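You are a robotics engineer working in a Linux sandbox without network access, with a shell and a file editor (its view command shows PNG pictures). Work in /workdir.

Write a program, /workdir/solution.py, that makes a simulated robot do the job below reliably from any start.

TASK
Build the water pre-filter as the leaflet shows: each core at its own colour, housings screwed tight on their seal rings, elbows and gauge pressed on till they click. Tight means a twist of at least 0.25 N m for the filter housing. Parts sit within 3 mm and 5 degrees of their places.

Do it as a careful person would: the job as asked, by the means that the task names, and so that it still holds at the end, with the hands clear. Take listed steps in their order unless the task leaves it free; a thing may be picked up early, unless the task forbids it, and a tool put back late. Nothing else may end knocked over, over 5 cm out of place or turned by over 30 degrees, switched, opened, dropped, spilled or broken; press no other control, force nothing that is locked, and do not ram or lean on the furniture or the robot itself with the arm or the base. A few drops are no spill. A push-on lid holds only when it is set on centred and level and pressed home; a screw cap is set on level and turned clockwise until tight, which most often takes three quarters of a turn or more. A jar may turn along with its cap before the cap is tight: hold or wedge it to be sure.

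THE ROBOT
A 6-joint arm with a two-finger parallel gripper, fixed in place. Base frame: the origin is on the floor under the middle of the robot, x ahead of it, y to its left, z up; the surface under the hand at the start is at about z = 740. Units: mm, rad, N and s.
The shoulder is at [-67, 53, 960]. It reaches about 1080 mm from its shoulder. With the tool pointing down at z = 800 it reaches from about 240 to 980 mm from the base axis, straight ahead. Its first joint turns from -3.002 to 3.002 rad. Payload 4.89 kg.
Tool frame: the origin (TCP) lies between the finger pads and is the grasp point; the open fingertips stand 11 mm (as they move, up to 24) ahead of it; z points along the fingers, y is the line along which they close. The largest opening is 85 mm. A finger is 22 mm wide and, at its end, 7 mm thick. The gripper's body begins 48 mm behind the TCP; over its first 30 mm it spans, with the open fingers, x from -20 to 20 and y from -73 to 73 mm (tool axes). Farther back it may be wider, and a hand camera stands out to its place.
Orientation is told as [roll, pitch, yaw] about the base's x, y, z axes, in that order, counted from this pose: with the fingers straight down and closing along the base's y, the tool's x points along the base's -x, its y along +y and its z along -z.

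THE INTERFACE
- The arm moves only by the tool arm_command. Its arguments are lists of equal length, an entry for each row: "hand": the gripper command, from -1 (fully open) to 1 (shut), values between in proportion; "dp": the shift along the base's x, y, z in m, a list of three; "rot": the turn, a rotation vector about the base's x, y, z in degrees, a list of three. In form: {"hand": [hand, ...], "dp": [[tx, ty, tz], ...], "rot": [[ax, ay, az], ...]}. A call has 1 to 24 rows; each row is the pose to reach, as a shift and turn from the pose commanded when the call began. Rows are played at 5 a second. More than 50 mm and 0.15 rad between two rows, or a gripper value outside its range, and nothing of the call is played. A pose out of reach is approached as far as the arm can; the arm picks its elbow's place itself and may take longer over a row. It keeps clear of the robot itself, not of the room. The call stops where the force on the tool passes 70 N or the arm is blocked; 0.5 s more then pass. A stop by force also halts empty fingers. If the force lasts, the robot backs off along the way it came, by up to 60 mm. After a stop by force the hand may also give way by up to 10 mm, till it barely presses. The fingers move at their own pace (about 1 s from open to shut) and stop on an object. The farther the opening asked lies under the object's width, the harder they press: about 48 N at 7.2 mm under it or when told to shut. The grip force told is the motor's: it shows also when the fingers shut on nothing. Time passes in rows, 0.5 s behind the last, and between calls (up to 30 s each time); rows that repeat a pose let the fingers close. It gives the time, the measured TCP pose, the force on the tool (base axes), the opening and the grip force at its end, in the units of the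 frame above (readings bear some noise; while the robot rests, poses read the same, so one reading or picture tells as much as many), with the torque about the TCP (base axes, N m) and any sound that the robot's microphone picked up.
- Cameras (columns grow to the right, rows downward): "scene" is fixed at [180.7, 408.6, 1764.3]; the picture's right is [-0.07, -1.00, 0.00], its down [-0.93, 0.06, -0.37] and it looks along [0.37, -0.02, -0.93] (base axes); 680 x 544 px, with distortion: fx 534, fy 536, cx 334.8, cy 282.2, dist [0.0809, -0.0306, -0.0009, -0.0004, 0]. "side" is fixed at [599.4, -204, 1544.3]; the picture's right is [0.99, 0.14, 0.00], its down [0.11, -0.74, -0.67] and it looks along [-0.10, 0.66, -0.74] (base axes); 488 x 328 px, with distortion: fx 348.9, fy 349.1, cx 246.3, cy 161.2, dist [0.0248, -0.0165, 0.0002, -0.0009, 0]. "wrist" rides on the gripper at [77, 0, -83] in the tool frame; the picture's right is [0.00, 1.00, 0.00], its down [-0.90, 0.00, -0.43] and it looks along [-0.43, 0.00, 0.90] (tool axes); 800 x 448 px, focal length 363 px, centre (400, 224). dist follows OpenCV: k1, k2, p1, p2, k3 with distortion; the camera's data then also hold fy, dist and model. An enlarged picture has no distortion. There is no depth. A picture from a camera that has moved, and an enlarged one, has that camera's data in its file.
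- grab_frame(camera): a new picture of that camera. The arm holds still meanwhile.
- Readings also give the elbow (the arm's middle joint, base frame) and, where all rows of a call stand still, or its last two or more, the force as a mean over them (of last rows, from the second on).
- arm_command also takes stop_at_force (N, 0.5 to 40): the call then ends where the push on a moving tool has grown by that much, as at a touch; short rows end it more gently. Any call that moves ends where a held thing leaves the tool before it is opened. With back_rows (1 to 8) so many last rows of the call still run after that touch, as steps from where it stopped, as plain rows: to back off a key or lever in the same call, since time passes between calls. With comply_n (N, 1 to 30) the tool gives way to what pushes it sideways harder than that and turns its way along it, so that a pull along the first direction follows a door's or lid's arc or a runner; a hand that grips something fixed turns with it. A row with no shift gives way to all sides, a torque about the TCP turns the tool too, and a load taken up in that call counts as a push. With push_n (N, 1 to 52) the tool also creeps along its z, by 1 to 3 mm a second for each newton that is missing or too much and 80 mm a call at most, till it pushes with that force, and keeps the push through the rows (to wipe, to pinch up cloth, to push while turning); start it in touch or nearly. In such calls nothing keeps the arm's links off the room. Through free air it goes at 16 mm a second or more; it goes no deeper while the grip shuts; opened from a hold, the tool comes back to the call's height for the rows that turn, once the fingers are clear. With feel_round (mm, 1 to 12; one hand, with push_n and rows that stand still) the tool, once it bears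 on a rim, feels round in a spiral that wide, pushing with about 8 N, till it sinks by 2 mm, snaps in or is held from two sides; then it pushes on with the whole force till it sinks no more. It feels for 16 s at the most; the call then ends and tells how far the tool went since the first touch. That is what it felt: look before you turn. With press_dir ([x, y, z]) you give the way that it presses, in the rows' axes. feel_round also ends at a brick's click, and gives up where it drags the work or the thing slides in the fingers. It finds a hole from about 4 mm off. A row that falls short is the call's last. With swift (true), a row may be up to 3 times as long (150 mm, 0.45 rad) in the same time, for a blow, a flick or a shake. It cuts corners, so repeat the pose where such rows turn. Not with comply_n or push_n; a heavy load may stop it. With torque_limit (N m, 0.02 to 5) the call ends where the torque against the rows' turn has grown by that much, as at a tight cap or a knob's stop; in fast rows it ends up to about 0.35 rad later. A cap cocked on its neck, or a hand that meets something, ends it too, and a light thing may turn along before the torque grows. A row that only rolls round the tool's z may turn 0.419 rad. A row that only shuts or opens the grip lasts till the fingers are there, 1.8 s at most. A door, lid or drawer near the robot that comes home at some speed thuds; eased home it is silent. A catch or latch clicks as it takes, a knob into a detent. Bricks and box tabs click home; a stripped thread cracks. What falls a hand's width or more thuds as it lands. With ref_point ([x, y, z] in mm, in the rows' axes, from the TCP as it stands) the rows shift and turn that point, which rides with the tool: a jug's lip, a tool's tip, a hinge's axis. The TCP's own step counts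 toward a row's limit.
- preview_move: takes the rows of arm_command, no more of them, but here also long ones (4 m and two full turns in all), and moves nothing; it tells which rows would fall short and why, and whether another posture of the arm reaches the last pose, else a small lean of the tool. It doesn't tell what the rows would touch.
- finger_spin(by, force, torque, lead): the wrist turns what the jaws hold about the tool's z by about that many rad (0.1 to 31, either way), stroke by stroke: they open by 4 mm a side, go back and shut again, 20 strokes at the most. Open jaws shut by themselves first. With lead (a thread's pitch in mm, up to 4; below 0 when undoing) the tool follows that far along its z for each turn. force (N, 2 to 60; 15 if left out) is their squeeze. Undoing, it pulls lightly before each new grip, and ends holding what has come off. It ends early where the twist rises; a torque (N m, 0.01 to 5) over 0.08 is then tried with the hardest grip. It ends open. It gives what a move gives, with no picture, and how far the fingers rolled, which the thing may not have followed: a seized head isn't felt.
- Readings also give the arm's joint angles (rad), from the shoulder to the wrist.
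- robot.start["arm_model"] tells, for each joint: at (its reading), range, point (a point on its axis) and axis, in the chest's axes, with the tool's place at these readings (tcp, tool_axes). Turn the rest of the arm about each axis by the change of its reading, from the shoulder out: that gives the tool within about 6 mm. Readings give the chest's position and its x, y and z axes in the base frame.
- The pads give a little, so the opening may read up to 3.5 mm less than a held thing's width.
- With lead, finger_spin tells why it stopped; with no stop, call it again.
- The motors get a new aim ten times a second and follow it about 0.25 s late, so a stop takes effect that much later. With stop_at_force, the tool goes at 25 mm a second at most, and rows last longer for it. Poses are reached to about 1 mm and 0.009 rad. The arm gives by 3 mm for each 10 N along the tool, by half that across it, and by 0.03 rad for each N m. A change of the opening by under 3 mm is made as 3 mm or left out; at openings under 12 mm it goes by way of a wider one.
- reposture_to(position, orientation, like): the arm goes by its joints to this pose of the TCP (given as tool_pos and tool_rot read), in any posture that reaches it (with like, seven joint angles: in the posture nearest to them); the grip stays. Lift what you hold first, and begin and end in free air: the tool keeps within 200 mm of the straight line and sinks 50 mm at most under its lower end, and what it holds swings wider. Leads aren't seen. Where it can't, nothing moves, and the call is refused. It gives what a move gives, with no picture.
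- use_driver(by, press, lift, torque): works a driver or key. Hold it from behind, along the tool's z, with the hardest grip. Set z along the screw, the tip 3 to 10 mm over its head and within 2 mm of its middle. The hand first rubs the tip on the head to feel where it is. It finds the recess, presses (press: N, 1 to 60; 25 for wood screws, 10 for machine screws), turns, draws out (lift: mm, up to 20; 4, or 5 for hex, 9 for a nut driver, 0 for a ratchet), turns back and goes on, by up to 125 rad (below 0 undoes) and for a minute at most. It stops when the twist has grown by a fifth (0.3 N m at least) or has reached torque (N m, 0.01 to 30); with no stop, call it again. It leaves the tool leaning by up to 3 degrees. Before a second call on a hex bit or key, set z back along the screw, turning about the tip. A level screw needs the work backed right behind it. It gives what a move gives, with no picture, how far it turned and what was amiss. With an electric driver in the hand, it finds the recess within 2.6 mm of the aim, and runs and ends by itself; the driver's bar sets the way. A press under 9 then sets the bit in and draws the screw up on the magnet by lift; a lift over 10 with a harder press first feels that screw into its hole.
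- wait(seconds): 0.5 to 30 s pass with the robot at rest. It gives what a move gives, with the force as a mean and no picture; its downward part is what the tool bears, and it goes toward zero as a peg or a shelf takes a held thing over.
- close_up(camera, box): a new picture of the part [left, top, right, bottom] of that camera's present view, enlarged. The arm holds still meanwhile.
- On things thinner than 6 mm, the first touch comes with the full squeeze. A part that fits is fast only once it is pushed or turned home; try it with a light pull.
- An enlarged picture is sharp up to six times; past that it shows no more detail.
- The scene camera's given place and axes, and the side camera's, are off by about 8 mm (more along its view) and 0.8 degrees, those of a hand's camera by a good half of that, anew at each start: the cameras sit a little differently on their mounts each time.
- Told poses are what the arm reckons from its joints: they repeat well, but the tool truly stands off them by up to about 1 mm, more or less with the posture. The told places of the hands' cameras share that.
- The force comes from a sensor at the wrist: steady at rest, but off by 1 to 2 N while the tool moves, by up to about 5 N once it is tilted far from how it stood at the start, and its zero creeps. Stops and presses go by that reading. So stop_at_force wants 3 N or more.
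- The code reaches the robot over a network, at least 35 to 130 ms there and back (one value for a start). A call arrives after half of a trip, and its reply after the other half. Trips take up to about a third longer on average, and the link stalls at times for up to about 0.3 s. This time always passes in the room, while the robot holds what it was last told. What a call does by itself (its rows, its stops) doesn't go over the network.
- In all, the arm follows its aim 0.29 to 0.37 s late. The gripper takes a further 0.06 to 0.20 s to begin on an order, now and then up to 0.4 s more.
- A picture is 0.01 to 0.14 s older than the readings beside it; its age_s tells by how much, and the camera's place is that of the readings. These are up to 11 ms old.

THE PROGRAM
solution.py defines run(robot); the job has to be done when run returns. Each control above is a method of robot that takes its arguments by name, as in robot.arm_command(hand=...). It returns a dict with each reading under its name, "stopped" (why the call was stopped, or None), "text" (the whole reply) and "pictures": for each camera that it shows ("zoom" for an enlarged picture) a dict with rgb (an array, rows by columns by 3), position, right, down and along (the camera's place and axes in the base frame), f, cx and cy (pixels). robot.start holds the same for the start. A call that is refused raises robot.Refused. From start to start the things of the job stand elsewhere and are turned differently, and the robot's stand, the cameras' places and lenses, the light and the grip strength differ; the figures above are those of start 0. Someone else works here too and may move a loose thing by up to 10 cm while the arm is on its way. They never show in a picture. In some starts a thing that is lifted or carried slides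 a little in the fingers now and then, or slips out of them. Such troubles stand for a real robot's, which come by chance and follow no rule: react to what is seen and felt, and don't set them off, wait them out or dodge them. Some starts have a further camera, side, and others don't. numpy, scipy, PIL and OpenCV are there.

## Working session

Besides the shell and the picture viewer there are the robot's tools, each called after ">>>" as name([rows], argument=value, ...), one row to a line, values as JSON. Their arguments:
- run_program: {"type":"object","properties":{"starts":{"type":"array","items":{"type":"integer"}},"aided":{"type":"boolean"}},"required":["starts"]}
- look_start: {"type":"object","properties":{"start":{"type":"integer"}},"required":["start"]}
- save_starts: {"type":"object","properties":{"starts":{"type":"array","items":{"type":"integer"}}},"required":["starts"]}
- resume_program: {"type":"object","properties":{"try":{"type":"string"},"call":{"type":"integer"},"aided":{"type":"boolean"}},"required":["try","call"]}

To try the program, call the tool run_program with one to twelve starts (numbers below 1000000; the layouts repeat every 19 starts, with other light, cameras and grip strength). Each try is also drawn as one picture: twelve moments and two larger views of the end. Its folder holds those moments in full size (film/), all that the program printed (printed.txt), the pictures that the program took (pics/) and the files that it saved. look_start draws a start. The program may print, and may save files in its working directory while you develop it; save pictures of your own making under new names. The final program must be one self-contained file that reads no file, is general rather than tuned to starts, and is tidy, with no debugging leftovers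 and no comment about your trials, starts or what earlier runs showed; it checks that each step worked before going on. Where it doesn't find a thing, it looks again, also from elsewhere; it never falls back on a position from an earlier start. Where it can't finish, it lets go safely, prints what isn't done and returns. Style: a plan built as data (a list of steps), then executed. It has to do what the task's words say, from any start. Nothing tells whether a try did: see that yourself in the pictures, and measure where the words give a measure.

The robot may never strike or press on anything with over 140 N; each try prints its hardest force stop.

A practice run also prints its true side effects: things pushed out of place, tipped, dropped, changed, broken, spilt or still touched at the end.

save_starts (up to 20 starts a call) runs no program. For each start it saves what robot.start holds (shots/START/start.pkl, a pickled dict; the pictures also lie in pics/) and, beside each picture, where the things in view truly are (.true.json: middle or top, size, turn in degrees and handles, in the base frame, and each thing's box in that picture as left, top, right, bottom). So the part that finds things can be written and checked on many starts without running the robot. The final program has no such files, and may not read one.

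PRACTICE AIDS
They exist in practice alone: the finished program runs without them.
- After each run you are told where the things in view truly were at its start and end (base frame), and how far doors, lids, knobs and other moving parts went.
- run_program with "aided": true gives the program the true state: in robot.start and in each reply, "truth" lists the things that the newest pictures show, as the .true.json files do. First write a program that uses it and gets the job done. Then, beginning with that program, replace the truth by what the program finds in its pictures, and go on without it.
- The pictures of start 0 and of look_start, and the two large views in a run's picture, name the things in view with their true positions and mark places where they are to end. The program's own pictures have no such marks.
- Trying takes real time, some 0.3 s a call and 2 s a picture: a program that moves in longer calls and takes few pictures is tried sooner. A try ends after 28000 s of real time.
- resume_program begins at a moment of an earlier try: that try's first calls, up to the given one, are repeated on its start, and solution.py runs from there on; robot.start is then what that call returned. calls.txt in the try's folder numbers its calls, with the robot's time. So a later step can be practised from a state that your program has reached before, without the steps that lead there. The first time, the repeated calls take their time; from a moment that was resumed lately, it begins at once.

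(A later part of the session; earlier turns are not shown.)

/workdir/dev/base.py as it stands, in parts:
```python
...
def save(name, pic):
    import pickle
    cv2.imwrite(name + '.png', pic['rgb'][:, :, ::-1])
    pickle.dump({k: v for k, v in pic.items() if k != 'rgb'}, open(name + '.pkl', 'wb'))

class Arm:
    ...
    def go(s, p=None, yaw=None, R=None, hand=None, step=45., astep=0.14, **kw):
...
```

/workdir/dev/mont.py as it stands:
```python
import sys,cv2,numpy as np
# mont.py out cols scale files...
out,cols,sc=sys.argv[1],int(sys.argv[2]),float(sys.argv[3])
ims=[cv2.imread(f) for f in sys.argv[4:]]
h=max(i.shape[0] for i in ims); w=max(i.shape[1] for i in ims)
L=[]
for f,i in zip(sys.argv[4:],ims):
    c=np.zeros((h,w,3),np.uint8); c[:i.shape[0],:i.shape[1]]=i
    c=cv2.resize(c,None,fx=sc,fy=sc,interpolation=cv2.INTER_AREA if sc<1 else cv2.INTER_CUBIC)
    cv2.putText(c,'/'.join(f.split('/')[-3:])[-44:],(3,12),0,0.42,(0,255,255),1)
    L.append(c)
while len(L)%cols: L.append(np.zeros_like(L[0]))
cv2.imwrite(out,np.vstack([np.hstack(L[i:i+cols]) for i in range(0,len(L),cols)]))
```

View /workdir/v/a.png

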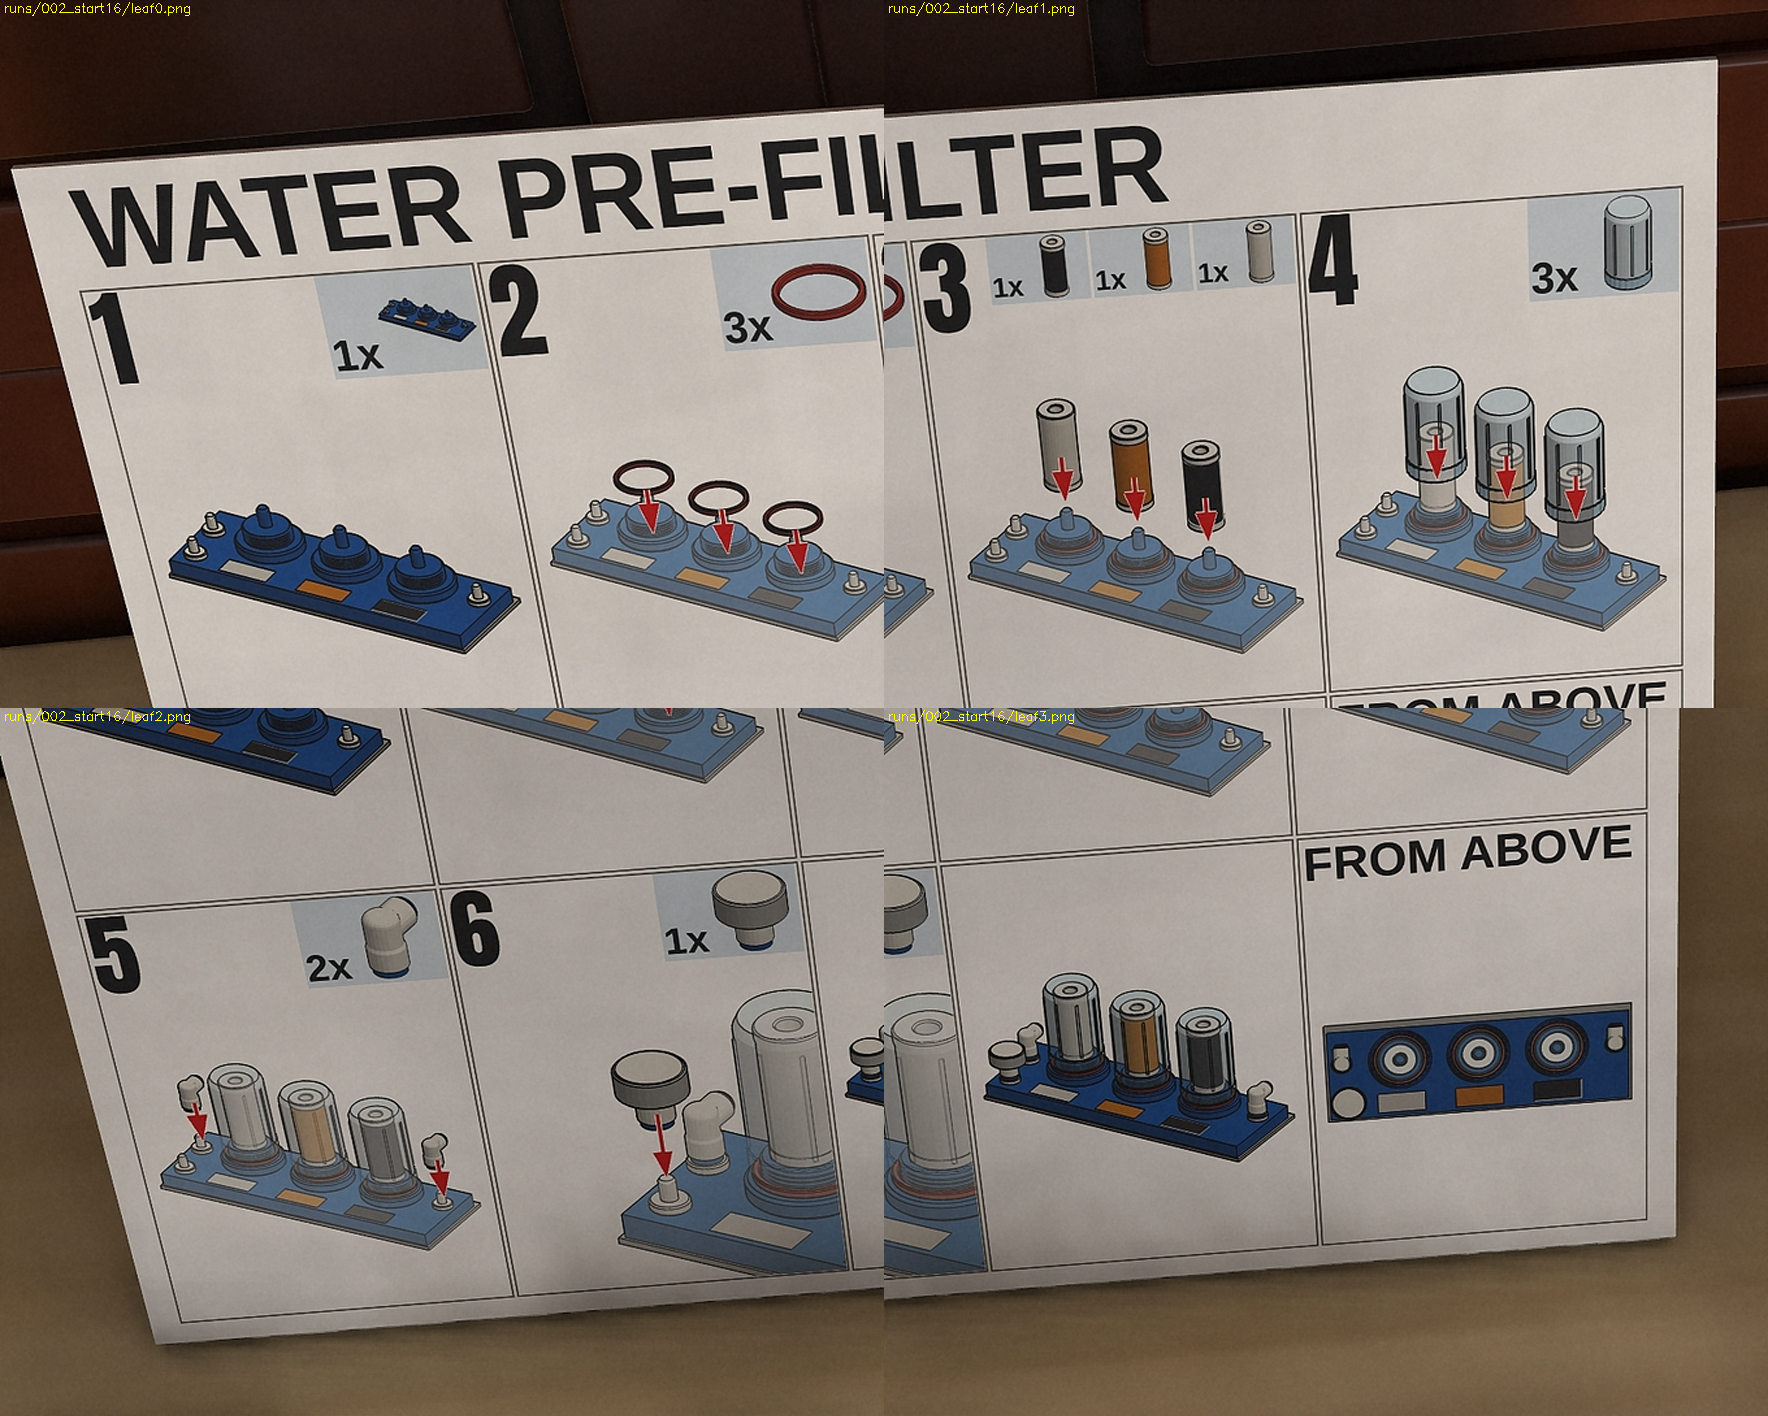

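View /workdir/v/b.png

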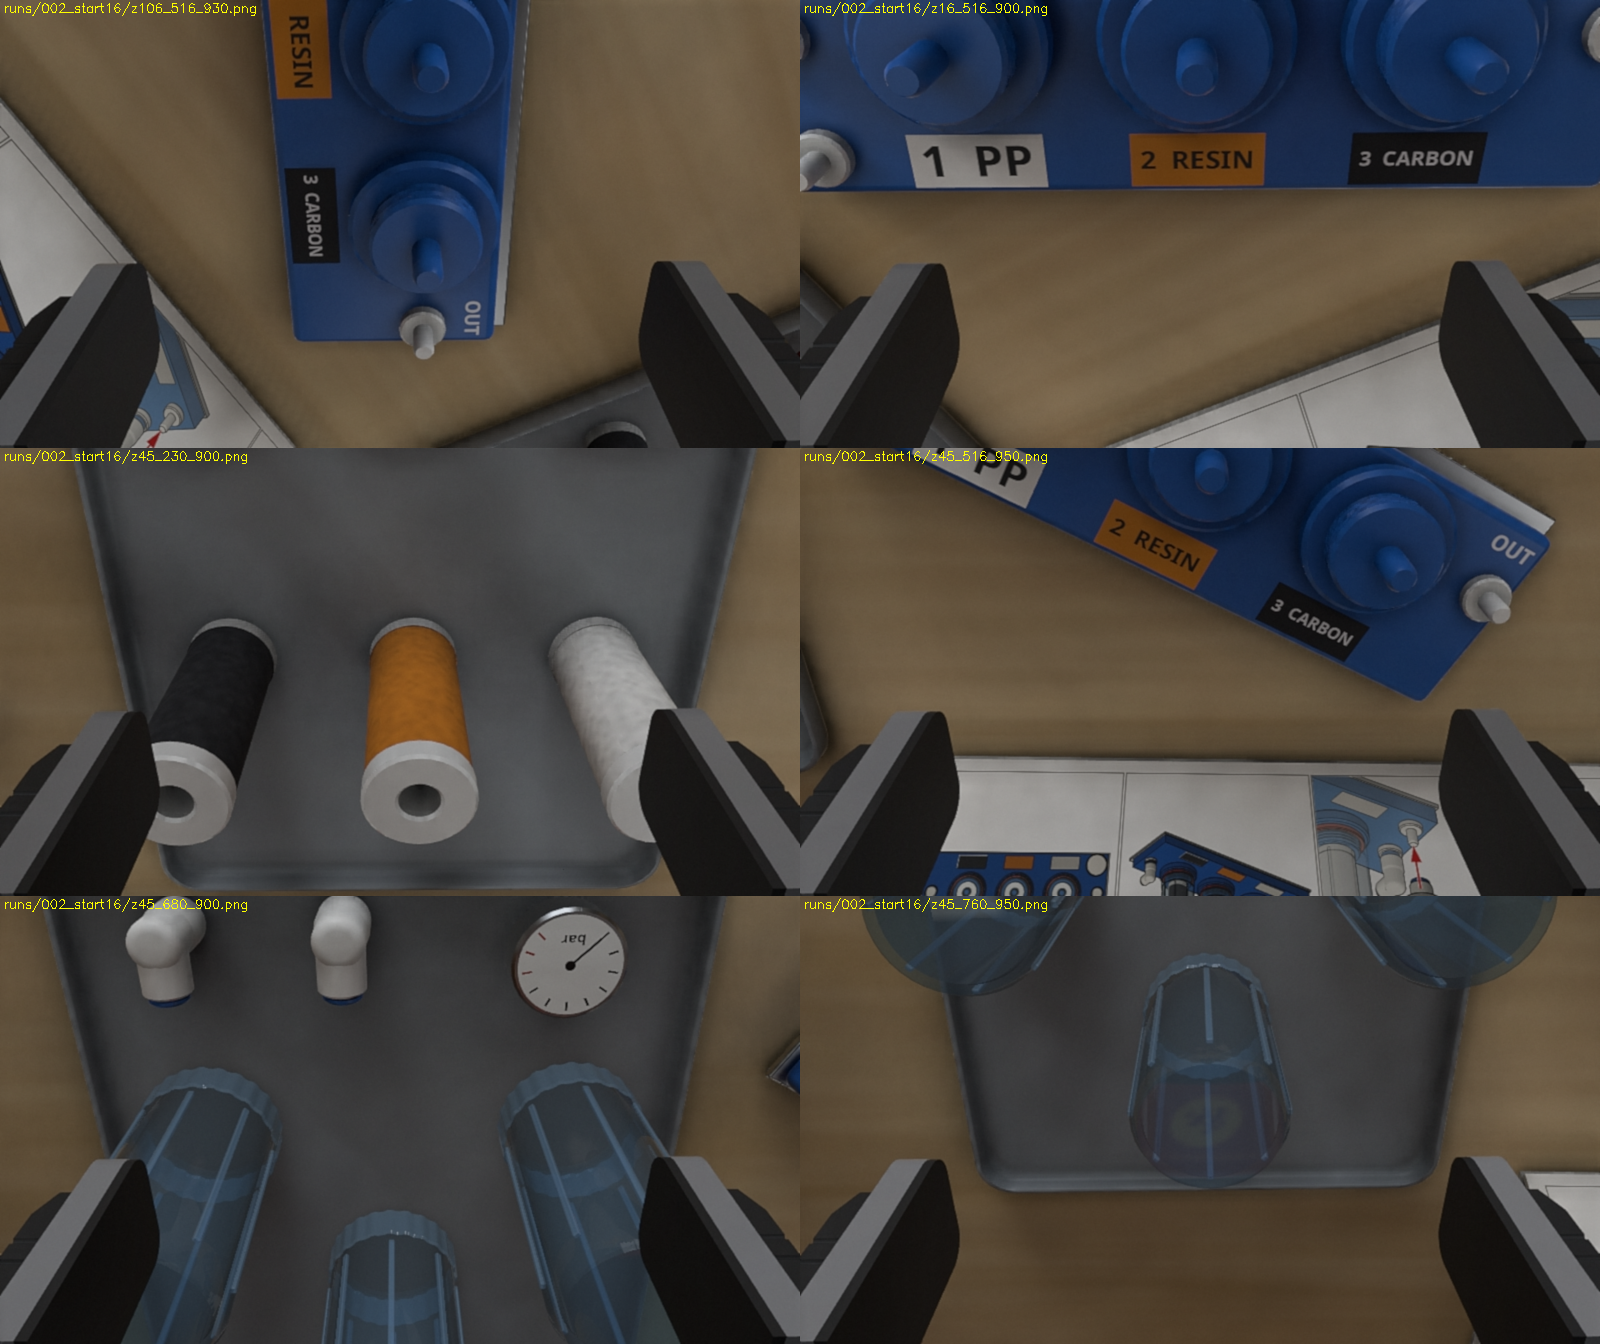

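```bash
cd /workdir && python3 dev/mont.py v/b.png 2 1 runs/002_start16/w*.png
```

```text
(no output)
```

View /workdir/v/b.png

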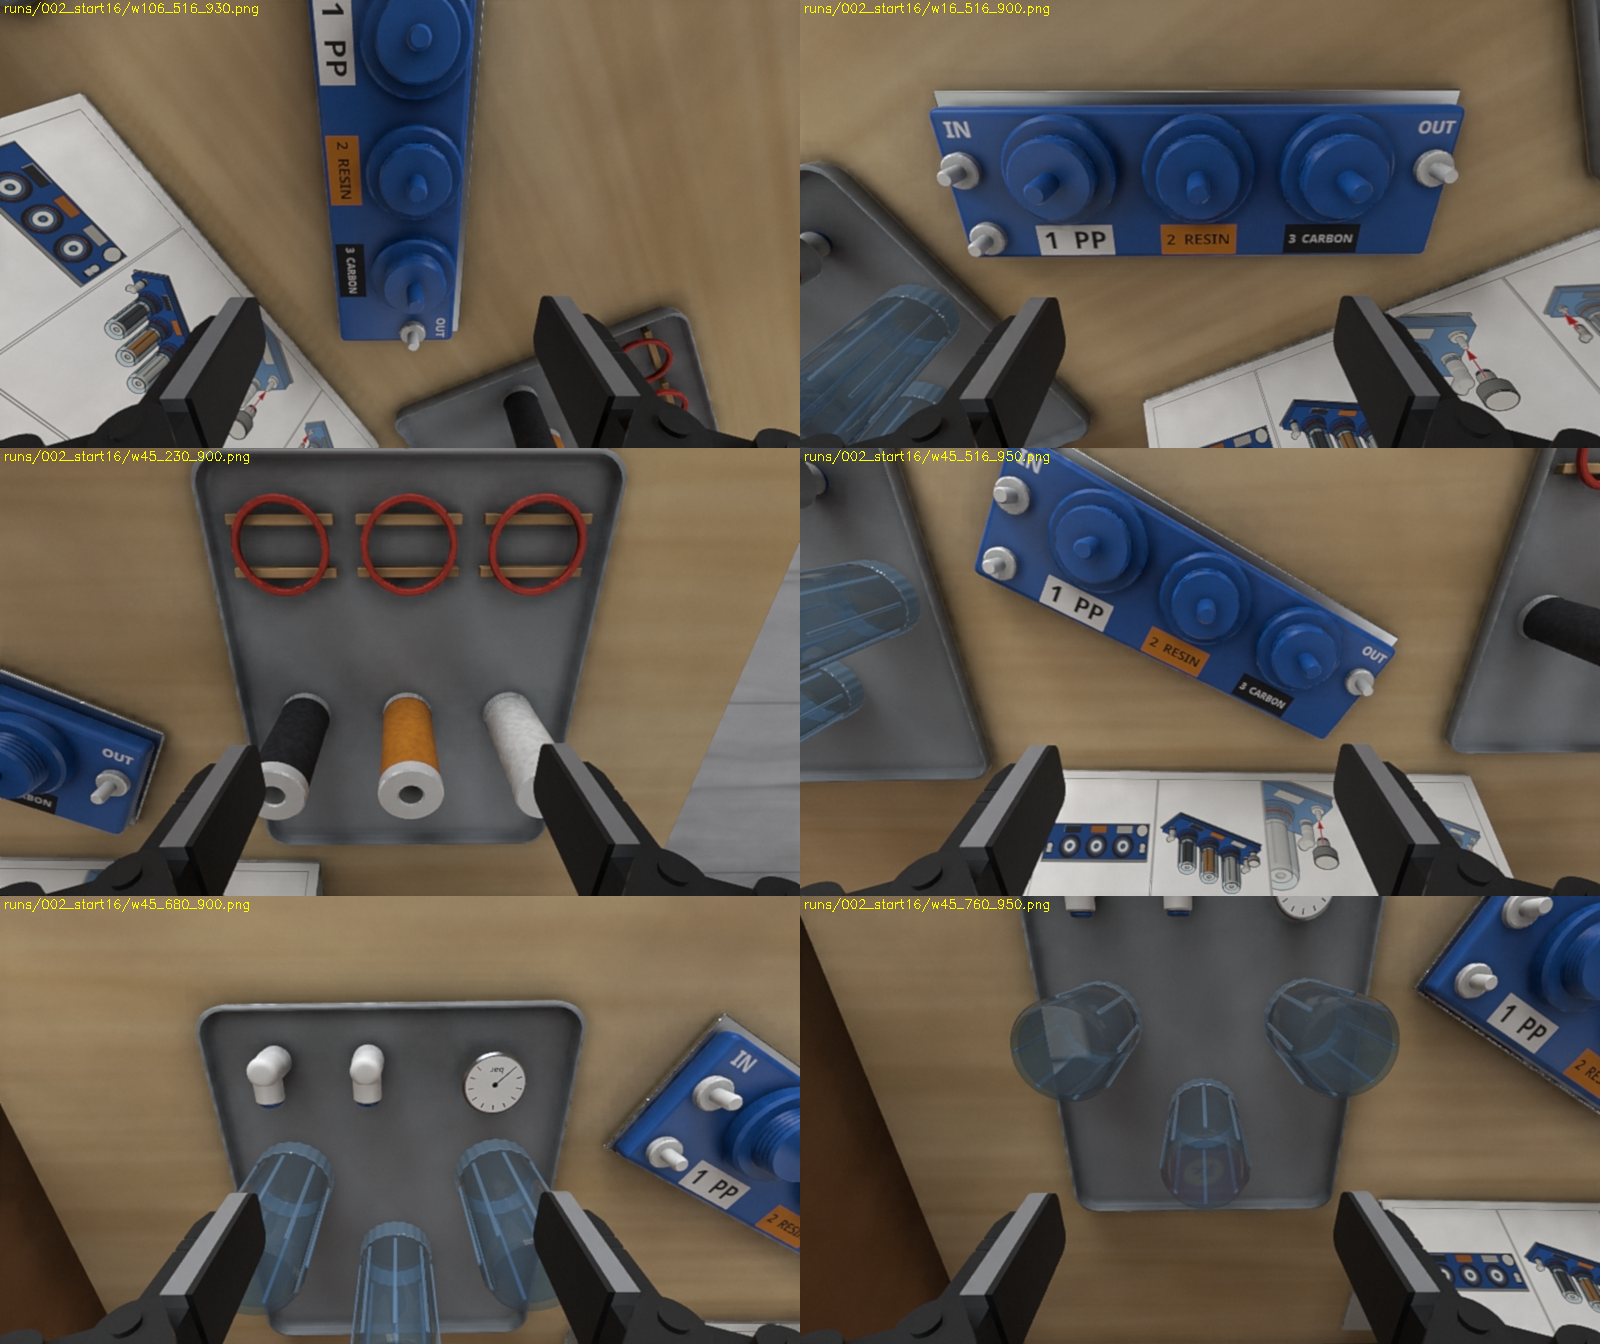

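View /workdir/runs/002_start16/film.png

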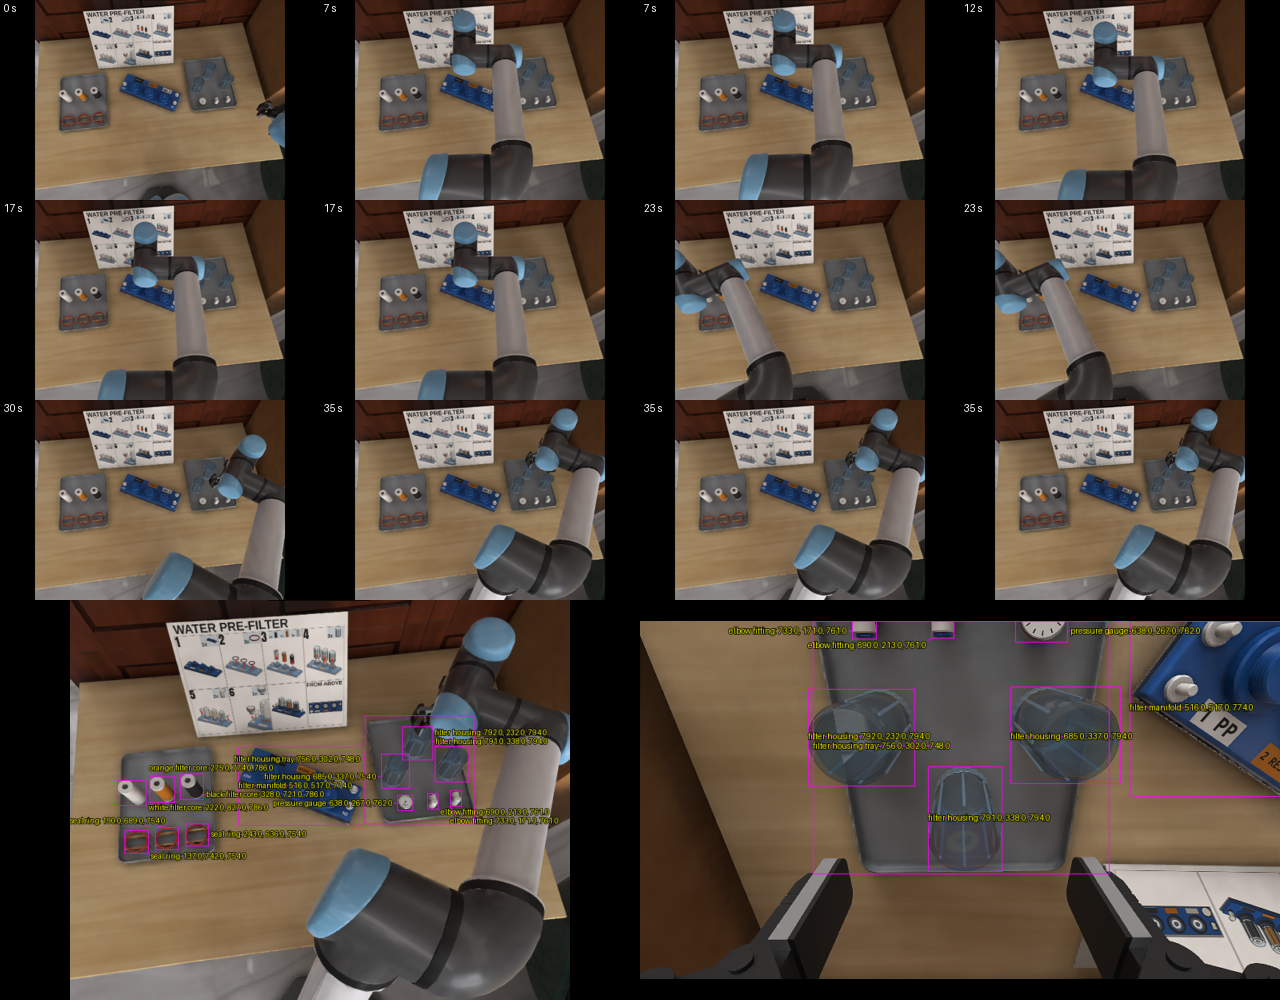

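```bash
cd /workdir && cat dev/base.py > solution.py; cat >> solution.py <<'EOF'

CAM = np.array([-77., 0, 83])
def view(a, robot, name, target, yaw, pitch, dist, zooms=(3,)):
    """camera looks at target from dist; optical axis tilt 25.6+pitch from vertical; target put above the fingers"""
    R = Rot.from_euler('z', yaw, degrees=True) * Rot.from_euler('y', -pitch, degrees=True)
    ang = math.radians(25.6 - 8)
    ray = R.apply([math.sin(ang), 0, -math.cos(ang)])
    cam = np.array(target) - ray * dist
    tcp = cam - R.apply(CAM)
    print(name, tcp)
    a.go([a.p[0], a.p[1], max(a.p[2], 940)])
    a.go([tcp[0], tcp[1], max(tcp[2], 940)], R=R)
    a.go(tcp)
    robot.wait(seconds=0.5)
    cy = 224 - 363 * math.tan(math.radians(8))
    for z in zooms:
        w, h = 400 / z, 224 / z
        if z == 1:
            o = robot.grab_frame(camera='wrist'); save(f'{name}_1', o['pictures']['wrist'])
        else:
            o = robot.close_up(camera='wrist', box=[int(400 - w), int(cy - h), int(400 + w), int(cy + h)])
            save(f'{name}_{z}', o['pictures']['zoom'])

def run(robot):
    a = Arm(robot)
    M = np.array([516, 517, 0.]); ex = np.array([math.cos(math.radians(106)), math.sin(math.radians(106)), 0]); ey = np.array([-ex[1], ex[0], 0])
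    P = lambda x, y, z: M + x * ex + y * ey + [0, 0, z]
    view(a, robot, 'boss_low', P(0, 8, 785), 16, 58, 190, (1, 3))
    view(a, robot, 'in_low', P(-140, 0, 775), 16, 55, 190, (4,))
    view(a, robot, 'out_low', P(140, 8, 775), 16, 55, 190, (5,))
    for yaw in (16, 106, -74, 160):
        view(a, robot, f'top{yaw}', P(0, 0, 770), yaw, 0, 270, (1,))
    view(a, robot, 'ring_low', [190, 689, 754], 45, 50, 190, (4,))
    view(a, robot, 'core_low', [275, 774, 786], 45, 50, 290, (3,))
    view(a, robot, 'elbow_low', [733, 171, 761], 90, 45, 190, (5,))
    view(a, robot, 'gauge_low', [638, 267, 762], 45, 55, 190, (5,))
    view(a, robot, 'hous_low', [685, 337, 794], 20, 45, 250, (2,))
    a.go([a.p[0], a.p[1], 940])
EOF
```

```text
(no output)
```

>>> run_program(starts=[16])

```text
start 16: the program ran to its end; ended at 75 s after 62 calls; force stops 0; side effects: none; picture: runs/003_start16/film.png
truly, at the start (base frame, mm): filter manifold middle [516.0, 517.0, 774.0], turned 106.0 degrees; seal ring middle [137.0, 742.0, 754.0], turned -45.0 degrees; white filter core middle [222.0, 827.0, 786.0], turned -45.0 degrees; seal ring middle [190.0, 689.0, 754.0], turned -45.0 degrees; orange filter core middle [275.0, 774.0, 786.0], turned -45.0 degrees; seal ring middle [243.0, 636.0, 754.0], turned -45.0 degrees; black filter core middle [328.0, 721.0, 786.0], turned -45.0 degrees; filter housing middle [685.0, 337.0, 794.0], turned -44.0 degrees; filter housing middle [791.0, 338.0, 794.0], turned -44.0 degrees; filter housing middle [792.0, 232.0, 794.0], turned -44.0 degrees; elbow fitting middle [690.0, 213.0, 761.0], turned -44.0 degrees; elbow fitting middle [733.0, 171.0, 761.0], turned -44.0 degrees; pressure gauge middle [638.0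, 267.0, 762.0], turned -44.0 degrees; filter housing tray middle [756.0, 302.0, 748.0], turned -44.0 degrees
truly, at the end (base frame, mm): filter manifold middle [516.0, 517.0, 774.0], turned 106.0 degrees; seal ring middle [137.0, 742.0, 754.0], turned -45.0 degrees; white filter core middle [222.0, 827.0, 786.0], turned -45.0 degrees; seal ring middle [190.0, 689.0, 754.0], turned -45.0 degrees; orange filter core middle [275.0, 774.0, 786.0], turned -45.0 degrees; seal ring middle [243.0, 636.0, 754.0], turned -45.0 degrees; black filter core middle [328.0, 721.0, 786.0], turned -45.0 degrees; filter housing middle [685.0, 337.0, 794.0], turned -44.0 degrees; filter housing middle [791.0, 338.0, 794.0], turned -44.0 degrees; filter housing middle [792.0, 232.0, 794.0], turned -44.0 degrees; elbow fitting middle [690.0, 213.0, 761.0], turned -44.0 degrees; elbow fitting middle [733.0, 171.0, 761.0], turned -44.0 degrees; pressure gauge middle [638.0, 267.0, 762.0], turned -44.0 degrees; filter housing tray middle [756.0, 302.0, 748.0], turned -44.0 degrees
boss_low [438.29254145 494.71774482 853.56748303]
in_low [488.11735185 363.36285828 847.28561372]
out_low [403.24879866 630.3110343  847.28561372]
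top16 [511.53987021 515.72107836 944.3614803 ]
top106 [517.27892164 512.53987021 944.3614803 ]
top-74 [514.72107836 521.46012979 944.3614803 ]
top160 [520.36005207 515.41307083 944.3614803 ]
ring_low [145.7440168  644.7440168  832.03742202]
core_low [165.36873981 664.36873981 902.14445966]
elbow_low [733.         115.45216181 844.19531842]
STOP stopped in row 14: the arm was blocked (forearm on something outside); the commanded pose is now the measured one
gauge_low [589.10310141 218.10310141 834.28561372]
hous_low [582.74569239 299.78247571 904.80730551]
```

```bash
cd /workdir && cd runs/003_start16 && python3 ../../dev/mont.py ../../v/b.png 2 1 boss_low_3.png in_low_4.png out_low_5.png ring_low_4.png core_low_3.png elbow_low_5.png gauge_low_5.png hous_low_2.png
```

```text
(no output)
```

View /workdir/v/b.png

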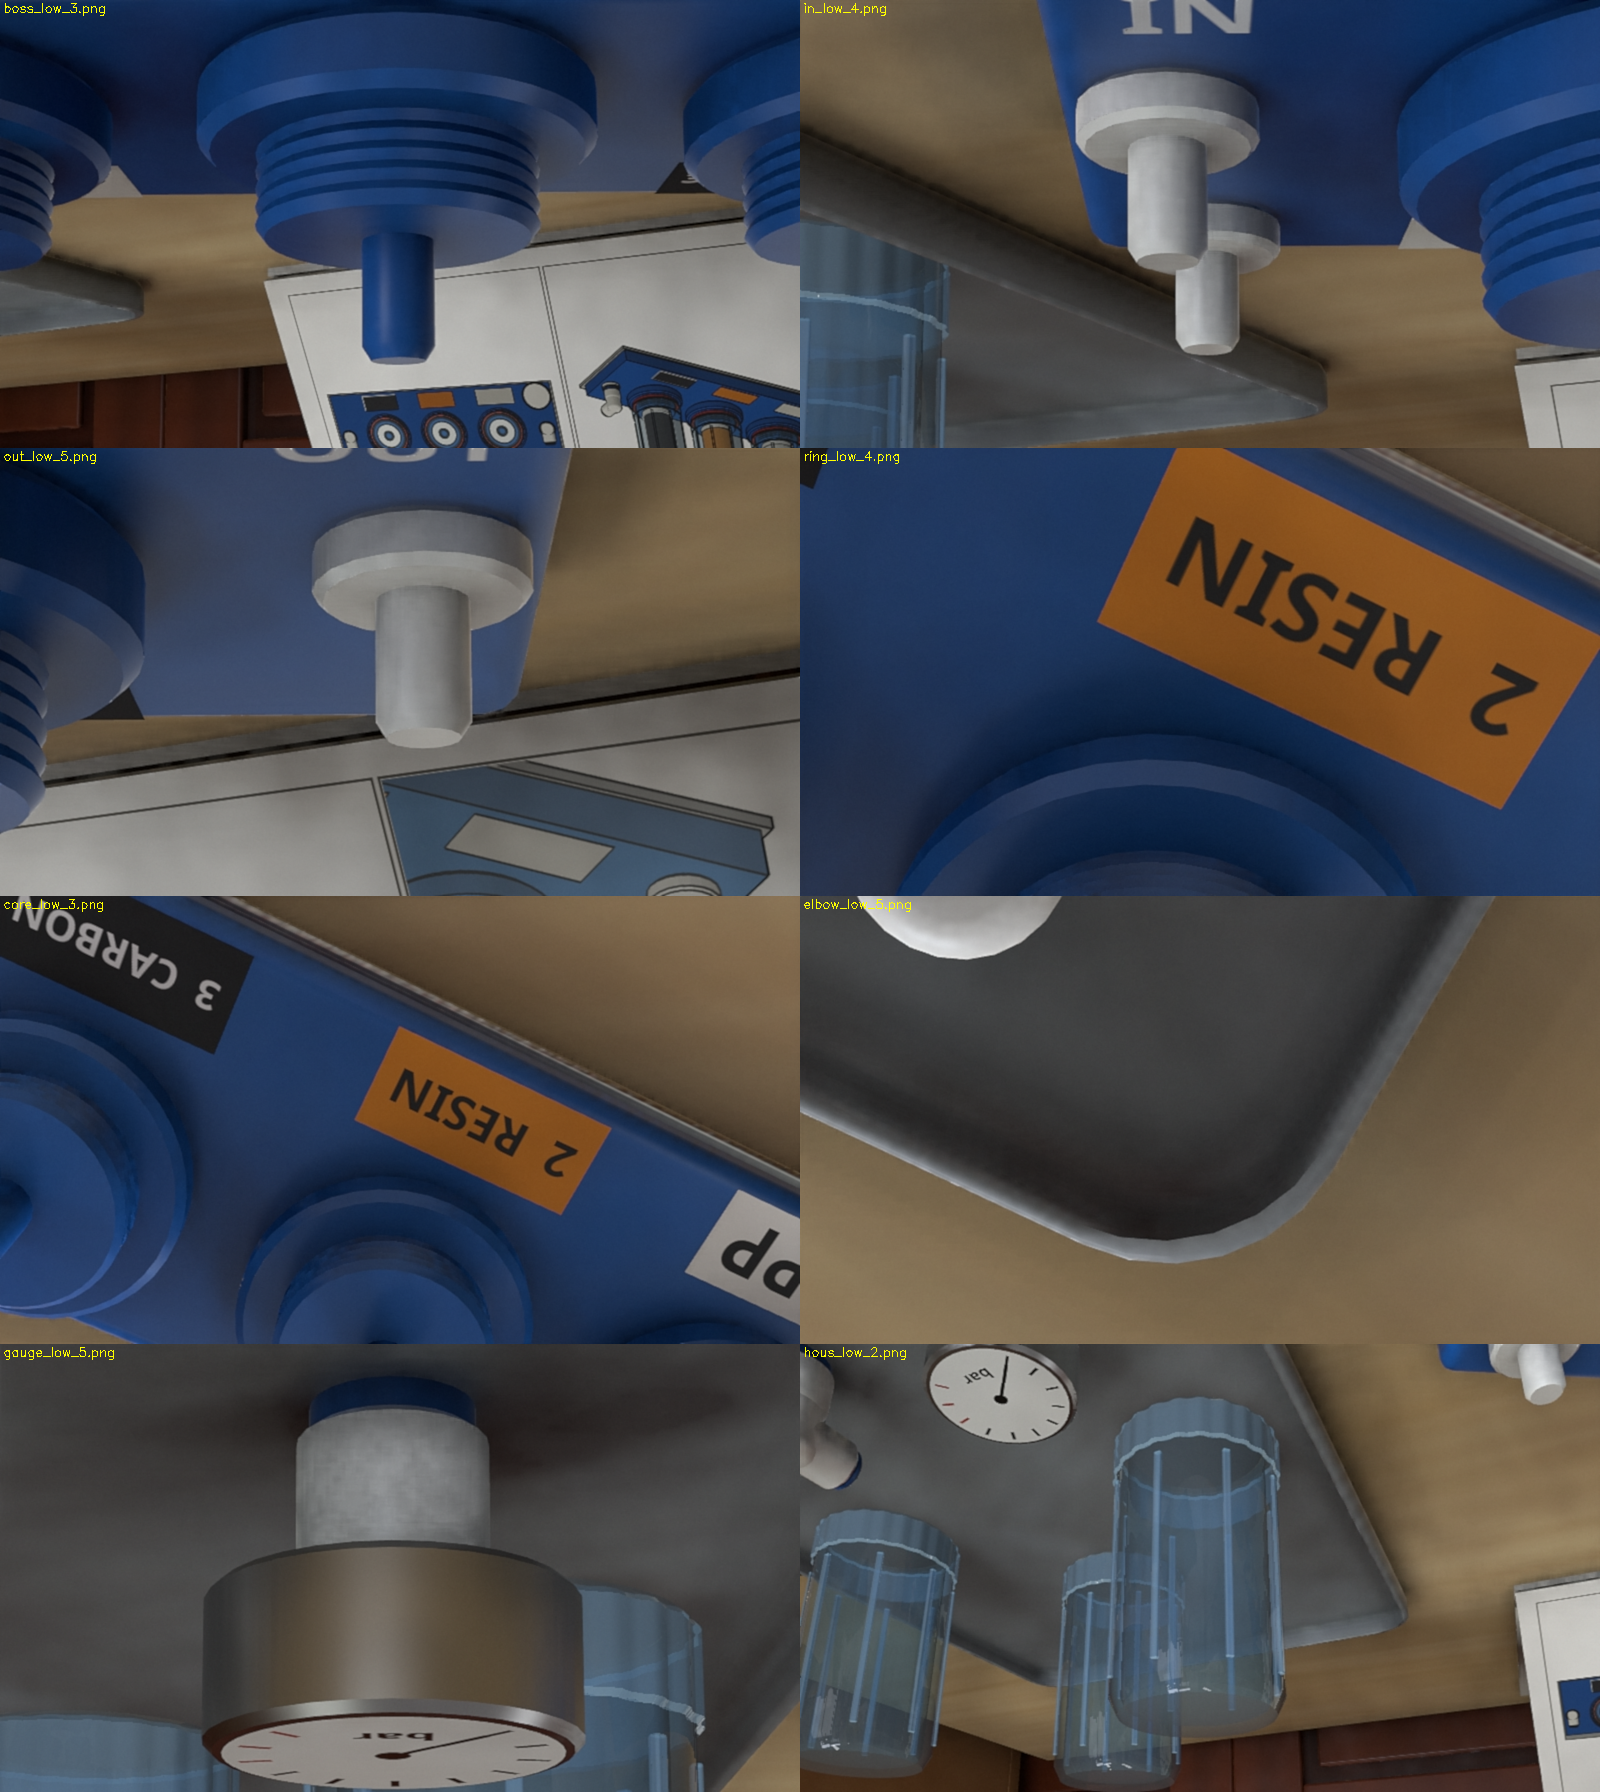

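View /workdir/runs/003_start16/film.png

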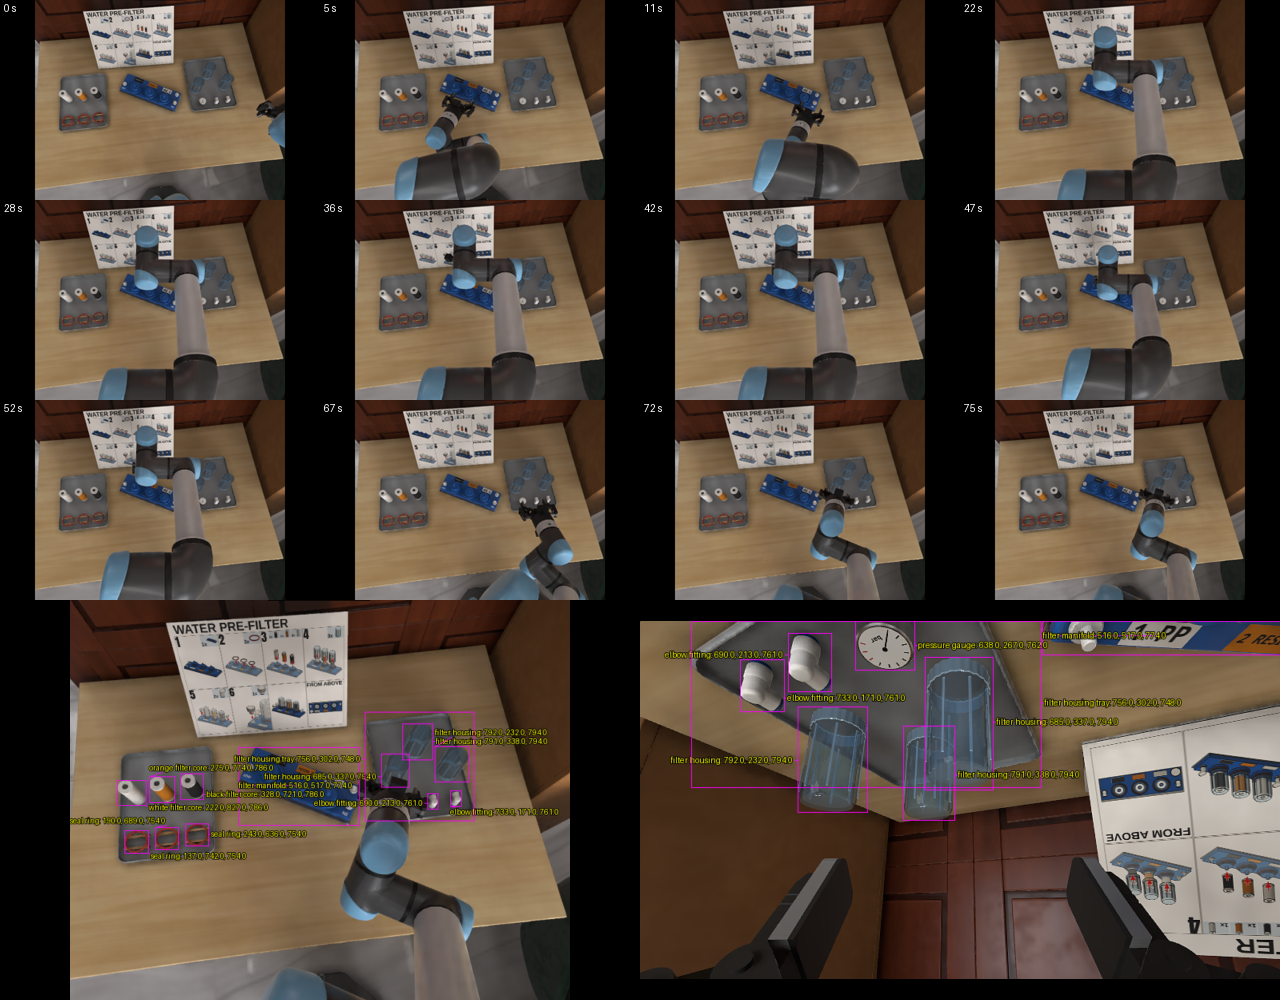

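```bash
cd /workdir && python3 -c "
import pickle,glob,numpy as np
np.set_printoptions(precision=2,suppress=True)
for n in 'boss_low_3 in_low_4 out_low_5 top16_1 top106_1 top-74_1 top160_1 ring_low_4 core_low_3 elbow_low_5 gauge_low_5 hous_low_2'.split():
    d=pickle.load(open('runs/003_start16/'+n+'.pkl','rb')); print(n,d['position'],d['along'],np.degrees(np.arctan2(d['right'][1],d['right'][0]))-90,d['f'],d['cx'],d['cy'])
"; sed -n 20,62p runs/003_start16/calls.txt | tr '\n' ';'
```

```text
boss_low_3 [332.4 463.8 833.6] [ 0.95  0.27 -0.12] 15.91942569840316 1087.8 401.5 378.3
in_low_4 [381.  331.9 832.4] [ 0.95  0.27 -0.16] 16.091769076650834 1452.2 400.0 432.0
out_low_5 [296.7 598.8 832.2] [ 0.95  0.27 -0.16] 16.086264301002387 1815.3 400.0 481.5
top16_1 [ 438.8  493.9 1027.8] [ 0.41  0.12 -0.9 ] 16.051644820813465 363.1 400.0 224.0
top106_1 [ 539.  438. 1028.] [-0.12  0.41 -0.9 ] -254.12071640083138 363.1 400.0 224.0
top-74_1 [ 494.4  595.1 1027.9] [ 0.12 -0.42 -0.9 ] -73.81221364234611 363.1 400.0 224.0
top160_1 [ 576.3  568.5 1027.9] [-0.32 -0.29 -0.9 ] -137.99532680990131 363.1 400.0 224.0
ring_low_4 [575.9 568.1 919.8] [-0.33 -0.28 -0.9 ] -137.9791432300761 1452.2 400.0 432.0
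core_low_3 [595.8 587.  990.3] [-0.33 -0.28 -0.9 ] -137.97530755325957 1087.8 401.5 378.3
elbow_low_5 [757.  193.1 923.9] [-0.13 -0.46 -0.88] -106.73327143699919 1815.3 400.0 481.5
gauge_low_5 [510.6 139.5 819. ] [ 0.7   0.7  -0.17] 44.89466209949603 1815.3 400.0 481.5
hous_low_2 [476.9 261.1 910.1] [ 0.89  0.32 -0.34] 19.931707893698686 726.1 400.0 328.0
20 23.4 s wait;21 23.4 s grab_frame;22 24.4 s arm_command;23 27.5 s arm_command;24 28.5 s arm_command;25 29.6 s wait;26 29.7 s grab_frame;27 30.6 s arm_command;28 35.9 s arm_command;29 36.9 s arm_command;30 38.0 s wait;31 38.1 s grab_frame;32 39.0 s arm_command;33 41.6 s arm_command;34 42.5 s arm_command;35 43.6 s wait;36 43.7 s grab_frame;37 44.6 s arm_command;38 45.6 s arm_command;39 46.9 s arm_command;40 48.0 s wait;41 48.1 s close_up;42 49.5 s arm_command;43 50.4 s arm_command;44 51.3 s arm_command;45 52.4 s wait;46 52.5 s close_up;47 53.5 s arm_command;48 57.7 s arm_command;49 59.6 s arm_command;50 60.7 s wait;51 60.8 s close_up;52 62.2 s arm_command;53 66.9 s arm_command;54 68.2 s arm_command;55 69.3 s wait;56 69.4 s close_up;57 70.8 s arm_command;58 72.3 s arm_command;59 73.2 s arm_command;60 74.3 s wait;61 74.4 s close_up;62 75.3 s arm_command;
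```

```bash
cd /workdir && cat > dev/tk.py <<'EOF'
import pickle, cv2, numpy as np, math, json
from scipy.spatial.transform import Rotation as Rot
from scipy.optimize import least_squares
from scipy.ndimage import map_coordinates
np.set_printoptions(precision=2, suppress=True, linewidth=160)
def load(n):
    d = pickle.load(open(n + '.pkl', 'rb')); d['rgb'] = cv2.imread(n + '.png')[:, :, ::-1].copy(); return d
def loadj(n):
    d = json.load(open(n + '.json')); d['rgb'] = cv2.imread(n + '.png')[:, :, ::-1].copy()
    for k in ('position','right','down','along'): d[k]=np.array(d[k],float)
    return d
def cam(p, fix=np.zeros(6)):
    A = np.array([p['right'], p['down'], p['along']]).T
    u, _, vt = np.linalg.svd(A); A = u @ vt
    return np.array(p['position']) + A @ fix[:3], A @ Rot.from_rotvec(np.radians(fix[3:6])).as_matrix()
def proj(p, X, fix=np.zeros(6)):
    c, A = cam(p, fix); q = (np.asarray(X, float) - c) @ A
    return np.stack([p['f'] * q[..., 0] / q[..., 2] + p['cx'] - .5, p.get('fy', p['f']) * q[..., 1] / q[..., 2] + p['cy'] - .5], -1)
def back(p, uv, z, fix=np.zeros(6)):
    c, A = cam(p, fix); uv = np.asarray(uv, float)
    d = np.stack([(uv[..., 0] + .5 - p['cx']) / p['f'], (uv[..., 1] + .5 - p['cy']) / p.get('fy', p['f']), np.ones(uv.shape[:-1])], -1) @ A.T
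    return c + d * ((z - c[2]) / d[..., 2:3])
def place(pose, X):
    c, s = math.cos(math.radians(pose[2])), math.sin(math.radians(pose[2])); X = np.asarray(X, float)
    return np.stack([pose[0] + c * X[..., 0] - s * X[..., 1], pose[1] + s * X[..., 0] + c * X[..., 1], X[..., 2] + 740], -1)
def ortho(p, pose, z, fix=np.zeros(6), xr=(-175, 175), yr=(-70, 70), res=4):
    xs = np.arange(xr[0], xr[1], 1 / res); ys = np.arange(yr[1], yr[0], -1 / res)
    X = np.stack(list(np.meshgrid(xs, ys)) + [np.full((len(ys), len(xs)), z)], -1)
    uv = proj(p, place(pose, X), fix).astype(np.float32)
    return cv2.remap(p['rgb'], uv[..., 0], uv[..., 1], cv2.INTER_CUBIC)
EOF
cat > dev/m1.py <<'EOF'
from tk import *
L=[]
for n in ['002_start16/w16_516_900','003_start16/top16_1','003_start16/top-74_1','003_start16/top160_1']:
    p=load('runs/'+n)
    im=ortho(p,(516,517,106),22)[:,:,::-1].copy()
    for x in range(-160,161,20): cv2.line(im,((x+175)*4,0),((x+175)*4,10),(0,255,0),1); cv2.putText(im,str(x),((x+175)*4-10,22),0,.4,(0,255,0))
    for y in range(-60,61,10): cv2.line(im,(0,(70-y)*4),(10,(70-y)*4),(0,255,0),1); cv2.putText(im,str(y),(12,(70-y)*4+4),0,.4,(0,255,0))
    L.append(im)
cv2.imwrite('v/a.png',np.vstack(L[:3]))
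EOF
python3 dev/m1.py
```

```text
(no output)
```

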